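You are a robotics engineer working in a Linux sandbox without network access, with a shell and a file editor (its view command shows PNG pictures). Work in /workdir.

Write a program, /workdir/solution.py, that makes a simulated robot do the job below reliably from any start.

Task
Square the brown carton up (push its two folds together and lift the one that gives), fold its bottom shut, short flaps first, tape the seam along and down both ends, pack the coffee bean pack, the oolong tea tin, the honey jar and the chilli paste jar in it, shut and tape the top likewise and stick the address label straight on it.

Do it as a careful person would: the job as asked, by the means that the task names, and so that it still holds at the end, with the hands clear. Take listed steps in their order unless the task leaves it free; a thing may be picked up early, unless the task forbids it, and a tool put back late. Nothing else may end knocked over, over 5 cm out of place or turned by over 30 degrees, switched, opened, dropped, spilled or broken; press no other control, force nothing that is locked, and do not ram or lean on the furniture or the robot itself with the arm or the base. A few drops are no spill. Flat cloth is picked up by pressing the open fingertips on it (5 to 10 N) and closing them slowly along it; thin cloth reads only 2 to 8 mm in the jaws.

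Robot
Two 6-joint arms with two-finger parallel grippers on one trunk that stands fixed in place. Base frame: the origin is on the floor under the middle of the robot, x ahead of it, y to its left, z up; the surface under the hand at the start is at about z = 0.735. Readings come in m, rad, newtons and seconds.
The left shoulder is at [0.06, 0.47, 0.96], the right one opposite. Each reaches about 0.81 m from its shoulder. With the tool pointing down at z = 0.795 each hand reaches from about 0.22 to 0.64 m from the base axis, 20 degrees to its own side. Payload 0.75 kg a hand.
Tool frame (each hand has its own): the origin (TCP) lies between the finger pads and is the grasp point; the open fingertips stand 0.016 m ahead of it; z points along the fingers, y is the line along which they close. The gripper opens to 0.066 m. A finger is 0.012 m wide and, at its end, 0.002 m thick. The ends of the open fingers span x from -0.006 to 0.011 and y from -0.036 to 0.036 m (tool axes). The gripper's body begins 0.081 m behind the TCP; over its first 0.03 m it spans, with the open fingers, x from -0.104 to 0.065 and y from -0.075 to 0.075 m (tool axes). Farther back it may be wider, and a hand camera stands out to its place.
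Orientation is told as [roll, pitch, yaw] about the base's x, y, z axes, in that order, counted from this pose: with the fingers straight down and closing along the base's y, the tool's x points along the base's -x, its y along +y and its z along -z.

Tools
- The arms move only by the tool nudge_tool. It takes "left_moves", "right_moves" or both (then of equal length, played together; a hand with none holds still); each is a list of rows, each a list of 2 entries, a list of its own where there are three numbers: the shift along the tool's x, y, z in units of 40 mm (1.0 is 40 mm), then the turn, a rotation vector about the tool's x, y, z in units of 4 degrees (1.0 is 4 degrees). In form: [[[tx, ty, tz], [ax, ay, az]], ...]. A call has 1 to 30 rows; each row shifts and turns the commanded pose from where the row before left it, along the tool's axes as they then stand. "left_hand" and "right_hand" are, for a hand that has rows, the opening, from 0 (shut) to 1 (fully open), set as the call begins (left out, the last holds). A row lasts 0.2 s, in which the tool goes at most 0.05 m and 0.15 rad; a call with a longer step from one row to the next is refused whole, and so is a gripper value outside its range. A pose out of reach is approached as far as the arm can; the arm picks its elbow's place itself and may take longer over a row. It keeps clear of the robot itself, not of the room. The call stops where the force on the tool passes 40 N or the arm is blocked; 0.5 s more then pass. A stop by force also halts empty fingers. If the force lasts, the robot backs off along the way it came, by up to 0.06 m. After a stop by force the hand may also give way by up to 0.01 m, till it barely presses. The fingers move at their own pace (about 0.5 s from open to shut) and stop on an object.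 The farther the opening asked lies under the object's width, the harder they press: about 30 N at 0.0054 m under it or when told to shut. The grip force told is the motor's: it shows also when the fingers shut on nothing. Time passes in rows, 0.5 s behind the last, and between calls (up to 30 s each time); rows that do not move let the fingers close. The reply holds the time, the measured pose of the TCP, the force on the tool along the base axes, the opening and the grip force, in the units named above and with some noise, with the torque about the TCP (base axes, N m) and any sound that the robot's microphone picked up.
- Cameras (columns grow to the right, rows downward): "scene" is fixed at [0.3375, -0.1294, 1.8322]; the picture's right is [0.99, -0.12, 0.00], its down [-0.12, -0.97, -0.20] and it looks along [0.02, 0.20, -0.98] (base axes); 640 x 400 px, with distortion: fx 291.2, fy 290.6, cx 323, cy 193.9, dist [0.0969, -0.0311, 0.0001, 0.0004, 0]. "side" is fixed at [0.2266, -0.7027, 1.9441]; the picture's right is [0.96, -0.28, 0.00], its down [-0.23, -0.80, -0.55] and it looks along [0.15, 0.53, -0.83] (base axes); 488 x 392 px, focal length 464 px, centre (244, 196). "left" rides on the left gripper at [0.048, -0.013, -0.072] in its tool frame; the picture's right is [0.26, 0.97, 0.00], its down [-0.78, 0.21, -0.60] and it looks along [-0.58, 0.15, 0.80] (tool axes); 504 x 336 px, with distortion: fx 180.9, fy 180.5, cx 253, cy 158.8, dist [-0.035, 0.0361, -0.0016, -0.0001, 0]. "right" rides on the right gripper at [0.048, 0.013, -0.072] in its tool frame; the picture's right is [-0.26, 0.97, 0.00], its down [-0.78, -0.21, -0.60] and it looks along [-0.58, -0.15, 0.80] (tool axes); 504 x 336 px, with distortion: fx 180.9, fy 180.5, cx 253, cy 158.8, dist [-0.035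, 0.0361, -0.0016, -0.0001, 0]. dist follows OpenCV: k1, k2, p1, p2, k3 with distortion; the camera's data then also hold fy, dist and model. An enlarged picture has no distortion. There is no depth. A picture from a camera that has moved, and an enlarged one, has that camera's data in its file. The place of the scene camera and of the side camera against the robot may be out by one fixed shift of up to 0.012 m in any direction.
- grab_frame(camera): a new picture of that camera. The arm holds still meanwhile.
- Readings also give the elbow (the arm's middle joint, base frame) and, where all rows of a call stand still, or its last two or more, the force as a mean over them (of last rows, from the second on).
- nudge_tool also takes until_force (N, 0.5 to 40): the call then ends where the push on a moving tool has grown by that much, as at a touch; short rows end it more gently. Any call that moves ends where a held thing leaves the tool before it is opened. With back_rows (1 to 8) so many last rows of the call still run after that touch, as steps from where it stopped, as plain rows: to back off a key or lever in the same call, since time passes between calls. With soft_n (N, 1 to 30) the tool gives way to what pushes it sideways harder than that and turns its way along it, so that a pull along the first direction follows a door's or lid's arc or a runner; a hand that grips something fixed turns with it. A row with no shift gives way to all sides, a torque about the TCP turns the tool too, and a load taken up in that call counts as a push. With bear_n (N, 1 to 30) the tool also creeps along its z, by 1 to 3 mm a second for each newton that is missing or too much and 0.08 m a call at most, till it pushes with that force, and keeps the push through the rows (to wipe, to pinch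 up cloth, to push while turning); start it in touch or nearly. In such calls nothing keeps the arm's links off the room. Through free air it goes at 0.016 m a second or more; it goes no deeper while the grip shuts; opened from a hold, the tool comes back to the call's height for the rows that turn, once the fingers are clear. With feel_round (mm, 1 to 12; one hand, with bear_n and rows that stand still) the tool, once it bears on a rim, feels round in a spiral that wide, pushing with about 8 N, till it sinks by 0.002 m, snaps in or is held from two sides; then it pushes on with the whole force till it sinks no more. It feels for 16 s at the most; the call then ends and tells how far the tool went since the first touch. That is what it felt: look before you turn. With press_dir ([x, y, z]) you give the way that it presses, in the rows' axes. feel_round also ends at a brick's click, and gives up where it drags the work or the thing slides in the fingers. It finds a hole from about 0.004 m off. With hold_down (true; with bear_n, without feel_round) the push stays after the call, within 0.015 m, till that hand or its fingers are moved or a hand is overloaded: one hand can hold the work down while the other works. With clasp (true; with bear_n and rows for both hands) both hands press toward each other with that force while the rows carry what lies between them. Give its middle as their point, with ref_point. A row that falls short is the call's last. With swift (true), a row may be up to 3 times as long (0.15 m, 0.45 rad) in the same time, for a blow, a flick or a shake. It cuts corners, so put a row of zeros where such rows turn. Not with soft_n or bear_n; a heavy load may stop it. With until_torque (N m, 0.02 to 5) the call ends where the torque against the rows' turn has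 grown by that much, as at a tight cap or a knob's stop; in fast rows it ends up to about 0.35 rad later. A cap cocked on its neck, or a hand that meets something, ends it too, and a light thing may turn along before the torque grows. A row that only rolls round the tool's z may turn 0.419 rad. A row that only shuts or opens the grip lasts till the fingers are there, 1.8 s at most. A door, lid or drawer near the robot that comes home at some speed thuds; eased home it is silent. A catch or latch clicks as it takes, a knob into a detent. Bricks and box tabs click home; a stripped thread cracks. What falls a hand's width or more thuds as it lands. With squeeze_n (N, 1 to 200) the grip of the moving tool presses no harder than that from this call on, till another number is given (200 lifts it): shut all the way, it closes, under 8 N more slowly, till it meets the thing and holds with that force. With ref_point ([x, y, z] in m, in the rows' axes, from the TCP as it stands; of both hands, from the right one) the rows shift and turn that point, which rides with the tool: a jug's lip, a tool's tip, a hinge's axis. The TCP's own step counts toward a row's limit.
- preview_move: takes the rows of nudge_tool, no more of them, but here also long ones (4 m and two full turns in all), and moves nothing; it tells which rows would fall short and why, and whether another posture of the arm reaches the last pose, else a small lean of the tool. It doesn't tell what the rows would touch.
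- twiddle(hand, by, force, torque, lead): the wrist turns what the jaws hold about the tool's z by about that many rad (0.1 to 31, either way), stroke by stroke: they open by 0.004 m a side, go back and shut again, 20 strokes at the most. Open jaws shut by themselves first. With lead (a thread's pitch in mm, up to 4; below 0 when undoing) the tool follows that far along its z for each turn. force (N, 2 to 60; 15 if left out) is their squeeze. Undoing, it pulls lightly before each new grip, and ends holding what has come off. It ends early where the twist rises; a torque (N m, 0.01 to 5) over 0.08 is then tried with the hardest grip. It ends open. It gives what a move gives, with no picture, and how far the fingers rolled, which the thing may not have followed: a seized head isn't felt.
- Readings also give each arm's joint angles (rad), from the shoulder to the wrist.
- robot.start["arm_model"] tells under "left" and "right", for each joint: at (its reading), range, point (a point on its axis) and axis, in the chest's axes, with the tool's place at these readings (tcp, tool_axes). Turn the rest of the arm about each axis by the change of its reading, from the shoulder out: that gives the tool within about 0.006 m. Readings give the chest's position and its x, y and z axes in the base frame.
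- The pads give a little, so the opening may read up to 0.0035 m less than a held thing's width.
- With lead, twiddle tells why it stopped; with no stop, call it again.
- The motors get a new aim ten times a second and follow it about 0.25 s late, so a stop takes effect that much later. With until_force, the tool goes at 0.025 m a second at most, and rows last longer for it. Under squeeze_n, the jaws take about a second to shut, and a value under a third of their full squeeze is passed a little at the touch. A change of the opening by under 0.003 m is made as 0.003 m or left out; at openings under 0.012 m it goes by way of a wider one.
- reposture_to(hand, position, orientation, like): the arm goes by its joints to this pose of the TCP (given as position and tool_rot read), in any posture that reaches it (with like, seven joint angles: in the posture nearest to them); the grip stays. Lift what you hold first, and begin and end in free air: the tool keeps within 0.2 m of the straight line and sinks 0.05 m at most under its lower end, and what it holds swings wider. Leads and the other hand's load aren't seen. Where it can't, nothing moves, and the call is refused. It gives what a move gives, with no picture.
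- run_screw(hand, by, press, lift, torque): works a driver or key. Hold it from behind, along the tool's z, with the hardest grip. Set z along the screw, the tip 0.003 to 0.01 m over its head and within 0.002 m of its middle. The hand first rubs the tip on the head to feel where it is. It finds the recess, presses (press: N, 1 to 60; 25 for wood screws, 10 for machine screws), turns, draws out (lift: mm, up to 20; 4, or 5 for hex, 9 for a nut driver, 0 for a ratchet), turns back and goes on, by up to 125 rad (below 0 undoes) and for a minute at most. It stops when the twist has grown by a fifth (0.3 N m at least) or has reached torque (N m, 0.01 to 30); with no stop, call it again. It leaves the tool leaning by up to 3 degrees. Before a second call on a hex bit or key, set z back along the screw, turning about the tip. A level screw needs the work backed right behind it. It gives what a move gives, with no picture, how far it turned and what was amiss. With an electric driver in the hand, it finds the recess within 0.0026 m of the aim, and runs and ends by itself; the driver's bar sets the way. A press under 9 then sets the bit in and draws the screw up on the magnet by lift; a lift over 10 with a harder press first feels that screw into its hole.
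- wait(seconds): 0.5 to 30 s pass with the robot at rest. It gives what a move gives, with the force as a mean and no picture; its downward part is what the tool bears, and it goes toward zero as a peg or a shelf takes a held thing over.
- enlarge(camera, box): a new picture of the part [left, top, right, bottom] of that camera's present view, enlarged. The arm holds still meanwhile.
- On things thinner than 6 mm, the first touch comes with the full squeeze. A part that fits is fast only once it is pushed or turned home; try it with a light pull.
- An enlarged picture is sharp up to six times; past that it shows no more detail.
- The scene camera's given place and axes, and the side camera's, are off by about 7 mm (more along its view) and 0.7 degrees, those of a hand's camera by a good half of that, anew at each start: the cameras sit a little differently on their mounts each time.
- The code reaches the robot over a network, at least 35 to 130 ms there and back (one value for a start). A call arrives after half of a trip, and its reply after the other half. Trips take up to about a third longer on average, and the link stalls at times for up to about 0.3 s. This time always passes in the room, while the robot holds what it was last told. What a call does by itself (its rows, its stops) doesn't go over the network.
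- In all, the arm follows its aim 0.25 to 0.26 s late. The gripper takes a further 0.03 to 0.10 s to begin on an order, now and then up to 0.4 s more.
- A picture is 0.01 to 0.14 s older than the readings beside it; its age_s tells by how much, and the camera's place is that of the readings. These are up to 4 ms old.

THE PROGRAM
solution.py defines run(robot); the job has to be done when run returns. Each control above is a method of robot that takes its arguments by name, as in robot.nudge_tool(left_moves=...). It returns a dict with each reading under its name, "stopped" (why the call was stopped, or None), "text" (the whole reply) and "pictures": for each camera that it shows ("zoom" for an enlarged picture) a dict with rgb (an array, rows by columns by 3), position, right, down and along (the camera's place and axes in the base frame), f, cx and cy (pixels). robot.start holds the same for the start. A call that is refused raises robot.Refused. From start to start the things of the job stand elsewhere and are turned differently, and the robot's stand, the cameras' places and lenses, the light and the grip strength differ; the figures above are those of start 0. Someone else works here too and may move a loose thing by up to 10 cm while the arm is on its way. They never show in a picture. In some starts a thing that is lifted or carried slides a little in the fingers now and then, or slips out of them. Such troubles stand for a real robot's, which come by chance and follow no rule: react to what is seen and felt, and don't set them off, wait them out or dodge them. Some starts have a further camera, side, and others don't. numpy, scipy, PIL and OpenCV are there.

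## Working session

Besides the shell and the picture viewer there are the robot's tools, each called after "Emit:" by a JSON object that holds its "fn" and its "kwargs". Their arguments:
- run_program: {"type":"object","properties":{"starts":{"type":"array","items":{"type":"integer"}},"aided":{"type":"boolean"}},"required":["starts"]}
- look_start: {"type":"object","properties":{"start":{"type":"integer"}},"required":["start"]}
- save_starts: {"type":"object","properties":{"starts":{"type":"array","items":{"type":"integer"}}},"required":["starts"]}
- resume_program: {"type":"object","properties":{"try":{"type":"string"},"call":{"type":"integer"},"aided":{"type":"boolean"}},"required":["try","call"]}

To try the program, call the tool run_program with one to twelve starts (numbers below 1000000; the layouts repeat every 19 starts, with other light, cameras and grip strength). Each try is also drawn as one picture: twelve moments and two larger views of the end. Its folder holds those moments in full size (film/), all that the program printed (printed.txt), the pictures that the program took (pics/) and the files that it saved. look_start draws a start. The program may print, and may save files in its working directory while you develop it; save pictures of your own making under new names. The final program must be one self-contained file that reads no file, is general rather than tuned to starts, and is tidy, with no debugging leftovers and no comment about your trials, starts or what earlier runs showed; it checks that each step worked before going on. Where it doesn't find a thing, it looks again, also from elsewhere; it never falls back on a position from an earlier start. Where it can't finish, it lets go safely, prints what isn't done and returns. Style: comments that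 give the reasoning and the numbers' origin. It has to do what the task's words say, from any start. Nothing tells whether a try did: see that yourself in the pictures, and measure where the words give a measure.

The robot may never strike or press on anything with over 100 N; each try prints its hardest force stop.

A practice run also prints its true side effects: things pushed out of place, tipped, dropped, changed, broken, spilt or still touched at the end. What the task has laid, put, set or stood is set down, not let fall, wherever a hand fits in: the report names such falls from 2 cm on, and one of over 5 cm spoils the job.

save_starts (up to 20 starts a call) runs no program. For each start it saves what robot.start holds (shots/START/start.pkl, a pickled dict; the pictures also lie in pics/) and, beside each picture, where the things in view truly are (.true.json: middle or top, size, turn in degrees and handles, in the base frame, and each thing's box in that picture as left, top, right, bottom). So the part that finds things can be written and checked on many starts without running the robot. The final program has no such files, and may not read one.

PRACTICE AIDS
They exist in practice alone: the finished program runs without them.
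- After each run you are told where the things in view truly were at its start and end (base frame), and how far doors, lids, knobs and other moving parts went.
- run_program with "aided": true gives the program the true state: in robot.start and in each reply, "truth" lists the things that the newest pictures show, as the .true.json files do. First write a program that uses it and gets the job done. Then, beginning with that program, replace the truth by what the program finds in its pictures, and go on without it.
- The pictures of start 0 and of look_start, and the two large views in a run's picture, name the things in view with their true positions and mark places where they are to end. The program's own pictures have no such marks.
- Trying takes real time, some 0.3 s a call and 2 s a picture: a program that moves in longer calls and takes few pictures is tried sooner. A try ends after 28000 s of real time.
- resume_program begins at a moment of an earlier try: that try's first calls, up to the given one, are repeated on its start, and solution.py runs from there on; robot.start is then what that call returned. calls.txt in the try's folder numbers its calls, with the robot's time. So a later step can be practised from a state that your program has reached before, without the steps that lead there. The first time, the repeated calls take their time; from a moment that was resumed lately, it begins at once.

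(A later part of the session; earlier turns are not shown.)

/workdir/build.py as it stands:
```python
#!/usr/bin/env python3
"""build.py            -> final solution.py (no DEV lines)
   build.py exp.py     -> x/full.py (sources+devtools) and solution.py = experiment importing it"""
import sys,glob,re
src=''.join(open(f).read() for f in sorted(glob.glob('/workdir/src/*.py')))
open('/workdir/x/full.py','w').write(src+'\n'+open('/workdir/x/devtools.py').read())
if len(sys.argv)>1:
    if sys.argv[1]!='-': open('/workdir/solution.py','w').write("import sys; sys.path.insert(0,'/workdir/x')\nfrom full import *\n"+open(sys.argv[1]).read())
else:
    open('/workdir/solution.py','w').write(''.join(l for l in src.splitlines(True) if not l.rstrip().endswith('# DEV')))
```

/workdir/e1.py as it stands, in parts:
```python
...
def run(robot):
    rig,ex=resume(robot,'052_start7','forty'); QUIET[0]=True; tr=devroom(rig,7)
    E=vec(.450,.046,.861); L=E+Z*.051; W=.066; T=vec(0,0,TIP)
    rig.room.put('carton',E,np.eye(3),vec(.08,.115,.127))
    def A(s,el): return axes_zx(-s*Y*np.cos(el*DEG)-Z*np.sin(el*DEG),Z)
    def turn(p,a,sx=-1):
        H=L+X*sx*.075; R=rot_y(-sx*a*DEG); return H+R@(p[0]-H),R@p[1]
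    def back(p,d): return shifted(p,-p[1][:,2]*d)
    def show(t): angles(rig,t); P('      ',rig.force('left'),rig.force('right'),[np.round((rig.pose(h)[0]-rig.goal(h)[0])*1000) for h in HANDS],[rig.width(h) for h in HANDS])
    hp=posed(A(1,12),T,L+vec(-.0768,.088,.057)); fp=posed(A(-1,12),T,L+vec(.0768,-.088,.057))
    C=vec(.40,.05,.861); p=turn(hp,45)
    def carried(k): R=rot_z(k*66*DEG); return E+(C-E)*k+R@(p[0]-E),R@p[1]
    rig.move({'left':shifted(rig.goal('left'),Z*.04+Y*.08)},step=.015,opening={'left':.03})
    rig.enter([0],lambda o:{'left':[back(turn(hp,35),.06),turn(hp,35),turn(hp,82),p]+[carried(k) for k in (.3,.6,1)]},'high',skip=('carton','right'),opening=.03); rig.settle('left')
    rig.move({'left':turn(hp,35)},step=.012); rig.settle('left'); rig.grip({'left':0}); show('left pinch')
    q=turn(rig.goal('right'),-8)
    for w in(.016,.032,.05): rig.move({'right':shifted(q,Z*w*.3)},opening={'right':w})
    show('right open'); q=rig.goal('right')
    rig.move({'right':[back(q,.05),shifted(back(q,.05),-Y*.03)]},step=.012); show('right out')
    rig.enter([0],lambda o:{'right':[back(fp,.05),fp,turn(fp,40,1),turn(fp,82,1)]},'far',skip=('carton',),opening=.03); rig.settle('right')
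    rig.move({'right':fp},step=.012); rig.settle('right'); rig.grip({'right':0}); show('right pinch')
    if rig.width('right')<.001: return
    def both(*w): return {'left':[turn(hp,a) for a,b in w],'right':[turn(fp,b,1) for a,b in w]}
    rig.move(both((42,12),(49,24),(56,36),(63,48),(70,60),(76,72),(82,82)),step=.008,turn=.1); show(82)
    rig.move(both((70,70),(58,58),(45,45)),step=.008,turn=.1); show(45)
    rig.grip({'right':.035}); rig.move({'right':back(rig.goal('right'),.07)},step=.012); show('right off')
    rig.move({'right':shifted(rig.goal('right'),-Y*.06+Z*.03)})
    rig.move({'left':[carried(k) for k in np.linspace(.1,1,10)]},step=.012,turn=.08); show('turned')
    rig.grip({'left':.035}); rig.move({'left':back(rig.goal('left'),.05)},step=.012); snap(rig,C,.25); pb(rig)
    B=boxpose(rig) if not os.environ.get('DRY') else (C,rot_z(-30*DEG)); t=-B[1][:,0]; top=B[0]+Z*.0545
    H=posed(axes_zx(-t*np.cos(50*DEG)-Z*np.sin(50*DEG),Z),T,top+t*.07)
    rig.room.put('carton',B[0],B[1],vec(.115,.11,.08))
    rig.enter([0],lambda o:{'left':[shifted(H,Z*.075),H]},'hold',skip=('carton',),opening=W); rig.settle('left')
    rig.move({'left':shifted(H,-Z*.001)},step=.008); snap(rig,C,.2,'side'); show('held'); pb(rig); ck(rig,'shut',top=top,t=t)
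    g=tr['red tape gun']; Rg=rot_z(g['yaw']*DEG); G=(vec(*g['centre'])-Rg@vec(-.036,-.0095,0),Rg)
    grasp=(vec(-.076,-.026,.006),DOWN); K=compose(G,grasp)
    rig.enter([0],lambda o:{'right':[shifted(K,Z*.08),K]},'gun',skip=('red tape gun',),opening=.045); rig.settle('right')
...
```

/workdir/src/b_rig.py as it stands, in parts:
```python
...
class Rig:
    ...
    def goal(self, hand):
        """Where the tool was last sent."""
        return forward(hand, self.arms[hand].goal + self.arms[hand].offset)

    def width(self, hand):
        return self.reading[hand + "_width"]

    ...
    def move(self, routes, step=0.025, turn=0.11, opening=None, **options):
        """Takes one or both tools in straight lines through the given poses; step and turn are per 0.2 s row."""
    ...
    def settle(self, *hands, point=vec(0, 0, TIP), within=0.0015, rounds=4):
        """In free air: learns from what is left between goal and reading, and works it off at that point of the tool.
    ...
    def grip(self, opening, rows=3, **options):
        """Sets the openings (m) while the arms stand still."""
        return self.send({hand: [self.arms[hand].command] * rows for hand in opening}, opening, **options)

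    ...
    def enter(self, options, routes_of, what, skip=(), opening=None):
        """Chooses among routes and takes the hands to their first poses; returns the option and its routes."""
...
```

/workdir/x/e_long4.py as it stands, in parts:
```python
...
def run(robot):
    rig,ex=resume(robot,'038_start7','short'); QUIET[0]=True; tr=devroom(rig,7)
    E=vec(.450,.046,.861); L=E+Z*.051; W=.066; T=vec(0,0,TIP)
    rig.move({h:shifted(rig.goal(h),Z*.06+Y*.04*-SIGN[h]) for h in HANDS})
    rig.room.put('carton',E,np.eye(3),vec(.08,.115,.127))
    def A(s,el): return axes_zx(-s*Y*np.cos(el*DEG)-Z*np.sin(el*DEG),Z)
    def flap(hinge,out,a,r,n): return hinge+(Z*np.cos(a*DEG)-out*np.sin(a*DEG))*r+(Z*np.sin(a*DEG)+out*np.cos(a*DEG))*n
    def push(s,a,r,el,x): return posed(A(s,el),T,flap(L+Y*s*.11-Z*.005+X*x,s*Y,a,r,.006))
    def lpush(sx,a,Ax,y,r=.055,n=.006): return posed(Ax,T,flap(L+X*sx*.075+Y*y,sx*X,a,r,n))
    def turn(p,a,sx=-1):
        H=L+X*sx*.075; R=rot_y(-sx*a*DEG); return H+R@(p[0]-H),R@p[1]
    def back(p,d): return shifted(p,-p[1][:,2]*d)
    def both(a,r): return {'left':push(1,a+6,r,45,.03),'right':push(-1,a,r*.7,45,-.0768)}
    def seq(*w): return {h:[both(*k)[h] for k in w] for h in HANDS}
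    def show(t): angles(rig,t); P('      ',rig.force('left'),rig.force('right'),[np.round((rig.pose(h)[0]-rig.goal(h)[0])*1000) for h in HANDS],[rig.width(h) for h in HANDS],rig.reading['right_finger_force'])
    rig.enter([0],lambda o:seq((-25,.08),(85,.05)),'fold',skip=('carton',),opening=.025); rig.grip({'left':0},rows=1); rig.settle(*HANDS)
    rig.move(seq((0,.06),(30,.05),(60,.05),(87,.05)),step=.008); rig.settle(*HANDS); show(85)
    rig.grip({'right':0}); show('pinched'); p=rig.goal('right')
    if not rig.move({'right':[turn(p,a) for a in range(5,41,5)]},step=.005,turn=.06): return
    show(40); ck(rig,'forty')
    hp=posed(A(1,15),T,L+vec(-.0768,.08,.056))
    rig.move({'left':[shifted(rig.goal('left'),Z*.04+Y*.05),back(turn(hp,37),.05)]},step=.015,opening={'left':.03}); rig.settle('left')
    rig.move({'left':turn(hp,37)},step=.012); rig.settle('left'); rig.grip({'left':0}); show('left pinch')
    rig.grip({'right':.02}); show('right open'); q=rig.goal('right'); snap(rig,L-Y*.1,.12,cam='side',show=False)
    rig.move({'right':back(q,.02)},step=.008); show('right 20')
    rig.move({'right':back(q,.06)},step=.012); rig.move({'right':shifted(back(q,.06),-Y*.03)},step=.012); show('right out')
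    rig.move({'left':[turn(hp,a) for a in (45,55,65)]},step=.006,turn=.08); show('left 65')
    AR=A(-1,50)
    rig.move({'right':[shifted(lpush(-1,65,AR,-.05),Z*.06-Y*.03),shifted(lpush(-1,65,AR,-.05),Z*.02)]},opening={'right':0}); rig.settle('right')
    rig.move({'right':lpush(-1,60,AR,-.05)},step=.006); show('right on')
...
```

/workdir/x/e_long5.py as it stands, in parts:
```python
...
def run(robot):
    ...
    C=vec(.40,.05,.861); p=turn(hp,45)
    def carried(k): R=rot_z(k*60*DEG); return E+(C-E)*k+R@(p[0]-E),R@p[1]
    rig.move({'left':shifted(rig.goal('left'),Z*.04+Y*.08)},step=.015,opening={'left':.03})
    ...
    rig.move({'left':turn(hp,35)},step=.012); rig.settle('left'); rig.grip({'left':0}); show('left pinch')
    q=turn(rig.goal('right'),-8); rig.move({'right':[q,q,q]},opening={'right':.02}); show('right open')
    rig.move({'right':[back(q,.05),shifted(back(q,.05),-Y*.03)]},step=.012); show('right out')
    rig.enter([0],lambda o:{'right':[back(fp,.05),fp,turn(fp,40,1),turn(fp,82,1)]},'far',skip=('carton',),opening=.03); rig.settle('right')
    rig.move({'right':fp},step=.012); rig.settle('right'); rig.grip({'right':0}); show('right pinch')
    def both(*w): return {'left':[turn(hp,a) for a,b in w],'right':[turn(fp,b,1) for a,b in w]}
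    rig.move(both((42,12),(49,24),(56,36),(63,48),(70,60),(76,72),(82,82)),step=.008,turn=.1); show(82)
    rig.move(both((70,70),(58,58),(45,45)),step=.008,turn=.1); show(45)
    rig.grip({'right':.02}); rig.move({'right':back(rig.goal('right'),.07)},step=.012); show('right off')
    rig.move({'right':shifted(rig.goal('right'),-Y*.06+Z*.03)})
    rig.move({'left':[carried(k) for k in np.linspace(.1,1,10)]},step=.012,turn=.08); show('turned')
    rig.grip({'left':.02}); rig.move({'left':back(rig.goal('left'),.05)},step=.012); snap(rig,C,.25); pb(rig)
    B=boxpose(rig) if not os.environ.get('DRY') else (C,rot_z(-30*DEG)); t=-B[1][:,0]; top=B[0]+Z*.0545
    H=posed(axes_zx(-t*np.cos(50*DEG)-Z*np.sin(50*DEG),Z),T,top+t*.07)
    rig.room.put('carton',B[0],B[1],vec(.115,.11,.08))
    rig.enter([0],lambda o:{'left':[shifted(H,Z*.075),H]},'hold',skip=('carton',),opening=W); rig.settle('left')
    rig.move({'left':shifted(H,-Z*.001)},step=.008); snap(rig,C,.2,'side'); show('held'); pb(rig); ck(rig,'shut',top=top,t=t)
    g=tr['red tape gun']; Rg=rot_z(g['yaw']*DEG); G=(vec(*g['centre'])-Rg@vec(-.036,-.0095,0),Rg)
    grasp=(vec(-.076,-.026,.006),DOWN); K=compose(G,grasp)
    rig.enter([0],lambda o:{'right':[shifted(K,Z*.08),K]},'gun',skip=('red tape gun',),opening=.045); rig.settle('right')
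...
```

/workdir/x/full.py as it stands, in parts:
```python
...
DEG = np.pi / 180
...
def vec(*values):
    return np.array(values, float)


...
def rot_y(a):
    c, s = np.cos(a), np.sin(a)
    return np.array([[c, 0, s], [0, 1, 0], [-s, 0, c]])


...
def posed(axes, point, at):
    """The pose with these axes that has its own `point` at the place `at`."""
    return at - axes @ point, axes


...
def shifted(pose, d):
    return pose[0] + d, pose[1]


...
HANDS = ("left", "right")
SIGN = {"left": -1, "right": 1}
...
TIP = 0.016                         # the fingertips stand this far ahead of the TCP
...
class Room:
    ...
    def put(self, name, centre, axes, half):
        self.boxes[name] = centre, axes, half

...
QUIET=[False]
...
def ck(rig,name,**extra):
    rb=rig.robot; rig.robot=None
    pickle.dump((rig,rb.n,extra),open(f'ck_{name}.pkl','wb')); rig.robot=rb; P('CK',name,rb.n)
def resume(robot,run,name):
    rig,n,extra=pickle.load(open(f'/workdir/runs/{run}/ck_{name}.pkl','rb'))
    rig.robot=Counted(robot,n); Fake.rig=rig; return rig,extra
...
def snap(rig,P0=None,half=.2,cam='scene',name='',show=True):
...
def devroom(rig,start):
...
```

Emit:
{"fn": "resume_program", "kwargs": {"try": "052_start7", "call": 98, "aided": true}}

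```text
start 7: the program ran to its end; ended at 164 s after 18 calls; force stops 0; side effects: pc carton front bottom is still touched; picture: runs/055_start7/film.png
truly, at the start (base frame, m): brown carton middle [0.361, 0.13, 0.737], turned -91.0 degrees; coffee bean pack middle [0.369, 0.528, 0.779], turned -28.0 degrees; brown carton inside top [0.316, 0.131, 0.813], turned -91.0 degrees; oolong tea tin middle [0.449, 0.486, 0.776], turned -28.0 degrees; honey jar middle [0.327, 0.449, 0.771], turned -28.0 degrees; chilli paste jar middle [0.406, 0.406, 0.765], turned -28.0 degrees; address label middle [0.394, -0.356, 0.81], turned -90.0 degrees; label feeder middle [0.42, -0.356, 0.772], turned -90.0 degrees; red tape gun middle [0.419, -0.195, 0.764], turned 4.0 degrees; flat produce tray middle [0.388, 0.467, 0.742], turned -28.0 degrees; brown carton left bottom flap middle [0.276, 0.166, 0.743], turned to 0.0 degrees (shut 90.0, open 0.0); brown carton left wall middle [0.361, 0.165, 0.743], turned to 2.0 degrees (shut 90.0, open 0.0); brown carton front bottom flap middle [0.272, 0.131, 0.737], turned to 0.0 degrees (shut 90.0, open 0.0)
truly, at the end (base frame, m): brown carton middle [0.376, 0.025, 0.875], turned -84.0 degrees; coffee bean pack middle [0.369, 0.528, 0.779], turned -28.0 degrees; brown carton inside top [0.453, 0.038, 0.918], turned -84.0 degrees; oolong tea tin middle [0.449, 0.486, 0.776], turned -28.0 degrees; honey jar middle [0.327, 0.449, 0.771], turned -28.0 degrees; chilli paste jar middle [0.406, 0.406, 0.765], turned -28.0 degrees; address label middle [0.394, -0.356, 0.81], turned -90.0 degrees; brown carton right bottom flap middle [0.462, -0.037, 0.935], turned to 81.2 degrees (shut 90.0, open 0.0); brown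 carton left bottom flap middle [0.444, 0.108, 0.913], turned to 88.2 degrees (shut 90.0, open 0.0); brown carton right wall middle [0.465, -0.081, 0.888], turned to 87.5 degrees (shut 90.0, open 0.0); brown carton front bottom flap middle [0.396, 0.037, 0.957], turned to 32.3 degrees (shut 90.0, open 0.0); brown carton back bottom flap middle [0.53, 0.045, 0.962], turned to -0.8 degrees (shut 90.0, open 0.0); brown carton left wall middle [0.442, 0.14, 0.86], turned to 87.5 degrees (shut 90.0, open 0.0); brown carton back wall middle [0.53, 0.034, 0.874], turned to 92.5 degrees (shut 90.0, open 0.0); brown carton right top flap middle [0.464, -0.091, 0.804], turned to 0.2 degrees (shut 90.0, open 0.0); brown carton left top flap middle [0.442, 0.13, 0.776], turned to 0.0 degrees (shut 90.0, open 0.0)
truly, parts that move: brown carton left bottom flap turns from 90 (shut) to 0 (open) degrees: 0 at the start, 0 to 90.2 on the way, 88.2 at the end; brown carton left wall turns from 90 (shut) to 0 (open) degrees: 2 at the start, 2 to 87.7 on the way, 87.5 at the end; brown carton front bottom flap turns from 90 (shut) to 0 (open) degrees: 0 at the start, 0 to 35.6 on the way, 32.3 at the end; brown carton right bottom flap turns from 90 (shut) to 0 (open) degrees: 85.8 at the start, 81.2 to 85.9 on the way, 81.2 at the end; brown carton back bottom flap turns from 90 (shut) to 0 (open) degrees: -0.8 at the start, -0.8 to -0.8 on the way, -0.8 at the end; brown carton right wall turns from 90 (shut) to 0 (open) degrees: 87.4 at the start, 87.4 to 87.7 on the way, 87.5 at the end; brown carton back wall turns from 90 (shut) to 0 (open) degrees: 92.6 at the start, 92.3 to 92.6 on the way, 92.5 at the end; brown carton left top flap turns from 90 (shut) to 0 (open) degrees: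 0 at the start, 0 to 0 on the way, 0 at the end
```

```bash
cd /workdir && ./L 3 420
```

```text
/workdir/runs/055_start7
   CHOICE high 0.37 0
   ANG left pinch bbf=-1 bw=92 fbf=35 ftf=1 lbf=88 lw=88 rbf=86 rtf=0 rw=88 [([0.374, 0.0448, 0.862], -89.4, 90)]
       [-4.2  4.   1.4] [-1.7 -0.8  4.2] [array([ 1.,  0., -0.]), array([ 2.,  0., -0.])] [0.0022, 0.003]
   ANG right open bbf=-1 bw=92 fbf=32 ftf=-1 lbf=88 lw=88 rbf=84 rtf=0 rw=88 [([0.384, 0.0439, 0.862], -86.4, 90)]
       [-1.6  1.8  1.6] [-2.1 -1.2 -0.8] [array([4., 0., 2.]), array([-2.,  0., -2.])] [0.003, 0.0496]
   ANG right out bbf=-1 bw=92 fbf=32 lbf=88 ltf=0 lw=88 rbf=81 rtf=0 rw=88 [([0.3862, 0.0259, 0.874], -83.4, 91)]
       [-2.  -0.1  2.5] [ 3.3  3.1 -1.1] [array([ 1., -3.,  2.]), array([ 1., -1., -5.])] [0.0026, 0.0496]
   CHOICE far 1.0 0
   ANG right pinch bbf=-1 bw=92 fbf=32 lbf=88 ltf=0 lw=88 rbf=81 rtf=0 rw=88 [([0.3862, 0.0269, 0.875], -83.4, 91)]
       [-2.5 -0.2  2.8] [-4.7 -2.3  0.7] [array([ 2., -2.,  2.]), array([1., 2., 0.])] [0.0026, 0.0]
```

View /workdir/v/m.png

```text
The path /workdir/v/m.png does not exist. Please provide a valid path.
```

```bash
cd /workdir
python3 - <<'E'
s=open('/workdir/e1.py').read()
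a=s.index("    rig,ex=resume"); b=s.index("    def A(")
s=s[:a]+"""    rig,ex=resume(robot,'038_start7','short'); QUIET[0]=True; tr=devroom(rig,7)
    E=vec(.450,.046,.861); L=E+Z*.051; W=.066; T=vec(0,0,TIP)
    rig.move({h:shifted(rig.goal(h),Z*.06+Y*.04*-SIGN[h]) for h in HANDS})
    rig.room.put('carton',E,np.eye(3),vec(.08,.115,.127))
"""+s[b:]
a=s.index("    hp=posed")
s=s[:a]+"""    def flap(hinge,out,a,r,n): return hinge+(Z*np.cos(a*DEG)-out*np.sin(a*DEG))*r+(Z*np.sin(a*DEG)+out*np.cos(a*DEG))*n
    def short(s,a,r,x): return flap(L+Y*s*.11-Z*.005+X*x,s*Y,a,r,.006)
    AR=A(-1,50); k=np.sign(AR[0,1])
    def fork(a,r,rho=0,w=.03): return posed(rot_y(rho*DEG)@AR,vec(0,k*w/2,TIP),short(-1,a,r,-.055))
    def seq(*w): return {'left':[posed(A(1,45),T,short(1,a,r,-.005)) for a,r in w],'right':[fork(*k) for k in w]}
    rig.enter([0],lambda o:seq((-25,.08),(95,.045)),'fold',skip=('carton',),opening=.03); rig.grip({'left':0},rows=1); rig.settle(*HANDS)
    rig.move(seq((0,.06),(30,.05),(60,.048),(95,.045)),step=.008); rig.settle(*HANDS); show(95); ck(rig,'down')
    for rho in(15,30,42):
        rig.move({'right':[fork(95,.045,rho-8),fork(95,.045,rho)]},step=.005,turn=.06); show(rho)
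    rig.move({'right':fork(95,.045,42,.02)},opening={'right':.02}); show('closer'); snap(rig,cam='right',show=False)
    if rig.robot.truth['front bottom flap']['now']<28 and not os.environ.get('DRY'): return
"""+s[a:]
a=s.index("    q=turn(rig.goal('right'),-8)"); b=s.index("    rig.move({'right':[back(q,.05)")
s=s[:a]+"""    rig.move({'right':fork(92,.045,34,.03)},opening={'right':.03}); show('right open'); q=rig.goal('right')
"""+s[b:]
s=s.replace("turn(hp,35)","turn(hp,38)")
open('/workdir/e1.py','w').write(s)
E
./build.py e1.py && ./dry 7; cat /tmp/dry/log.txt | grep CHOICE
```

```text
dry ok, rows 195
   CHOICE fold 1.0 0
   CHOICE high 0.37 0
   CHOICE far 1.0 0
   CHOICE hold 1.0 0
   CHOICE gun 1.0 0
```

Emit:
{"fn": "resume_program", "kwargs": {"try": "038_start7", "call": 84, "aided": true}}

```text
start 7: the program ran to its end; ended at 136 s after 14 calls; force stops 0; side effects: pc carton is still touched; pc carton left bottom is still touched; pc carton right bottom is still touched; pc carton front bottom is still touched; picture: runs/056_start7/film.png
truly, at the start (base frame, m): brown carton middle [0.361, 0.13, 0.737], turned -91.0 degrees; coffee bean pack middle [0.369, 0.528, 0.779], turned -28.0 degrees; brown carton inside top [0.316, 0.131, 0.813], turned -91.0 degrees; oolong tea tin middle [0.449, 0.486, 0.776], turned -28.0 degrees; honey jar middle [0.327, 0.449, 0.771], turned -28.0 degrees; chilli paste jar middle [0.406, 0.406, 0.765], turned -28.0 degrees; address label middle [0.394, -0.356, 0.81], turned -90.0 degrees; label feeder middle [0.42, -0.356, 0.772], turned -90.0 degrees; red tape gun middle [0.419, -0.195, 0.764], turned 4.0 degrees; flat produce tray middle [0.388, 0.467, 0.742], turned -28.0 degrees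; brown carton left bottom flap middle [0.276, 0.166, 0.743], turned to 0.0 degrees (shut 90.0, open 0.0); brown carton left wall middle [0.361, 0.165, 0.743], turned to 2.0 degrees (shut 90.0, open 0.0); brown carton front bottom flap middle [0.272, 0.131, 0.737], turned to 0.0 degrees (shut 90.0, open 0.0)
truly, at the end (base frame, m): brown carton middle [0.373, 0.04, 0.861], turned -86.0 degrees; coffee bean pack middle [0.369, 0.528, 0.779], turned -28.0 degrees; brown carton inside top [0.45, 0.046, 0.906], turned -86.0 degrees; oolong tea tin middle [0.449, 0.486, 0.776], turned -28.0 degrees; honey jar middle [0.327, 0.449, 0.771], turned -28.0 degrees; chilli paste jar middle [0.406, 0.406, 0.765], turned -28.0 degrees; address label middle [0.394, -0.356, 0.81], turned -90.0 degrees; brown carton left bottom flap middle [0.443, 0.116, 0.906], turned to 93.6 degrees (shut 90.0, open 0.0); brown carton left wall middle [0.442, 0.154, 0.861], turned to 87.4 degrees (shut 90.0, open 0.0); brown carton front bottom flap middle [0.388, 0.041, 0.947], turned to 22.9 degrees (shut 90.0, open 0.0); brown carton right bottom flap middle [0.457, -0.031, 0.91], turned to 88.0 degrees (shut 90.0, open 0.0); brown carton right wall middle [0.458, -0.069, 0.861], turned to 87.4 degrees (shut 90.0, open 0.0); brown carton back bottom flap middle [0.526, 0.045, 0.95], turned to 0.3 degrees (shut 90.0, open 0.0); brown carton back wall middle [0.527, 0.045, 0.861], turned to 92.6 degrees (shut 90.0, open 0.0); brown carton left top flap middle [0.442, 0.154, 0.777], turned to 0.0 degrees (shut 90.0, open 0.0); brown carton front top flap middle [0.373, 0.04, 0.773], turned to -0.7 degrees (shut 90.0, open 0.0)
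truly, parts that move: brown carton left bottom flap turns from 90 (shut) to 0 (open) degrees: 0 at the start, 0 to 93.7 on the way, 93.6 at the end; brown carton left wall turns from 90 (shut) to 0 (open) degrees: 2 at the start, 2 to 87.7 on the way, 87.4 at the end; brown carton front bottom flap turns from 90 (shut) to 0 (open) degrees: 0 at the start, 0 to 22.9 on the way, 22.9 at the end; brown carton right bottom flap turns from 90 (shut) to 0 (open) degrees: 52.1 at the start, 52.1 to 93.4 on the way, 88 at the end; brown carton right wall turns from 90 (shut) to 0 (open) degrees: 87.4 at the start, 87.4 to 87.7 on the way, 87.4 at the end; brown carton back bottom flap turns from 90 (shut) to 0 (open) degrees: 0.4 at the start, 0.3 to 0.4 on the way, 0.3 at the end; brown carton back wall turns from 90 (shut) to 0 (open) degrees: 92.6 at the start, 92.3 to 92.6 on the way, 92.6 at the end; brown carton right top flap turns from 90 (shut) to 0 (open) degrees: 0.2 at the start, 0.2 to 0.2 on the way, 0.2 at the end
```

```bash
cd /workdir && ./L 4 400
```

```text
/workdir/runs/056_start7
   CHOICE fold 1.0 0
   ANG 95 bbf=0 bw=93 fbf=0 ftf=1 lbf=91 ltf=0 lw=87 rbf=92 rw=87 [([0.373, 0.0458, 0.861], -88.4, 90)]
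       [ 0.2 -0.6  4.5] [ 0.3 -1.6  3.6] [array([ 0., -1.,  1.]), array([0., 1., 1.])] [0.0, 0.03]
CK down 93
   ANG 15 bbf=0 bw=93 fbf=2 lbf=92 ltf=0 lw=87 rbf=93 rtf=0 rw=87 [([0.372, 0.0458, 0.861], -88.4, 90)]
       [0.3 0.4 5.1] [-3.4 -0.7  3. ] [array([-0., -1.,  0.]), array([-0.,  1.,  1.])] [0.0, 0.0303]
   ANG 30 bbf=0 bw=92 fbf=5 ftf=-1 lbf=93 ltf=0 lw=88 rbf=93 rw=88 [([0.383, 0.0439, 0.861], -85.4, 90)]
       [ 0.3 -0.4  4.1] [-5.5 -2.4  2.3] [array([-1., -1., -0.]), array([-2.,  1.,  0.])] [0.0, 0.0303]
   ANG 42 bbf=0 bw=92 fbf=16 ftf=-1 lbf=93 ltf=0 lw=88 rbf=93 rw=88 [([0.3841, 0.0429, 0.861], -85.4, 90)]
       [ 0.3 -0.1  3.3] [-5.2 -2.9  2.6] [array([-1., -1., -0.]), array([-2.,  0.,  0.])] [0.0, 0.0311]
#97 t=135.7 r [ 0.396 -0.029  0.925] e[-2  1  4] r[ 0.9 -0.4  0.8] F[-1.9 -1.3  1.4] w0.0196 2.6 q[0.64 0.77 1.12 0.93 1.5  2.19]
   !! ['stopped in row 1 (right hand): the held thing left the tool; the commanded pose is now the measured one']
   ANG closer bbf=0 bw=93 fbf=23 ftf=-1 lbf=94 ltf=0 lw=87 rbf=88 rw=87 [([0.3831, 0.0419, 0.861], -85.4, 90)]
       [ 0.  -0.1  2.3] [-1.9 -1.3  1.4] [array([-1., -1., -1.]), array([0., 0., 0.])] [0.0, 0.0196]
```

View /workdir/v/m.png

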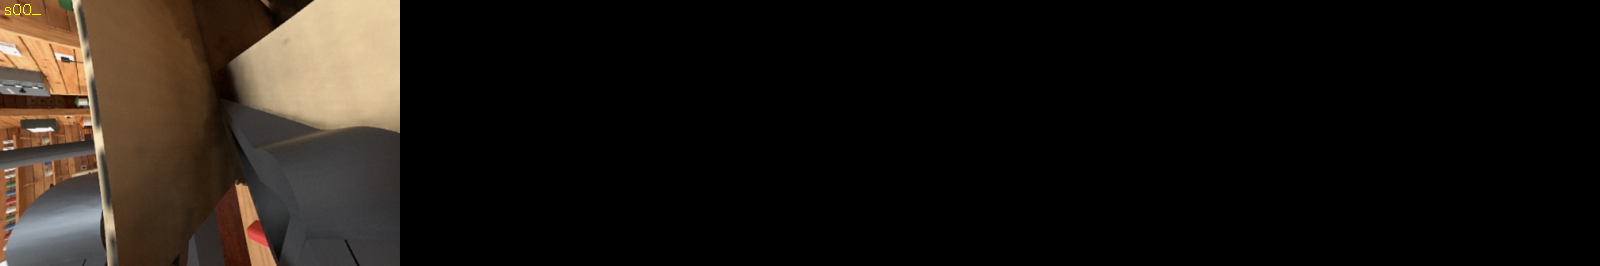

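```bash
cd /workdir && cp e1.py x/e_long6.py
python3 - <<'E'
s=open('/workdir/x/e_long5.py').read()
a=s.index("    q=turn(rig.goal('right'),-8)"); b=s.index("    rig.enter([0],lambda o:{'right':[back(fp")
s=s[:a]+"""    rig.move({'left':shifted(rig.goal('left'),-Z*.003)}); show('press')
    q=turn(rig.goal('right'),-4); R=rot_y(35*DEG); q=shifted(q,-R@X*.005); rig.move({'right':q},opening={'right':.014}); show('right open')
    rig.move({'right':shifted(q,R@vec(0,-.02,.003))},step=.006); show('right 20')
    rig.move({'right':shifted(q,R@vec(0,-.06,.012))},step=.012); show('right out')
    rig.move({'right':shifted(q,R@vec(0,-.09,.04))}); rig.move({'left':turn(hp,37)})
"""+s[b:]
s=s.replace("rig.grip({'right':.02})","rig.grip({'right':.035})").replace("rig.grip({'left':.02})","rig.grip({'left':.035})").replace("k*60*DEG","k*66*DEG").replace("show('right pinch')","show('right pinch')\n    if rig.width('right')<.001: return")
s=s.replace("L+vec(-.0768,.088,.057)","L+vec(-.0768,.086,.052)").replace("turn(hp,35)","turn(hp,37)").replace("(76,72),(82,82)","(74,72),(80,82)")
open('/workdir/e1.py','w').write(s)
E
./build.py e1.py && ./dry 7; cat /tmp/dry/log.txt | grep CHOICE
```

```text
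dry ok, rows 167
   CHOICE high 0.14 0
   CHOICE far 1.0 0
   CHOICE hold 1.0 0
   CHOICE gun 1.0 0
```

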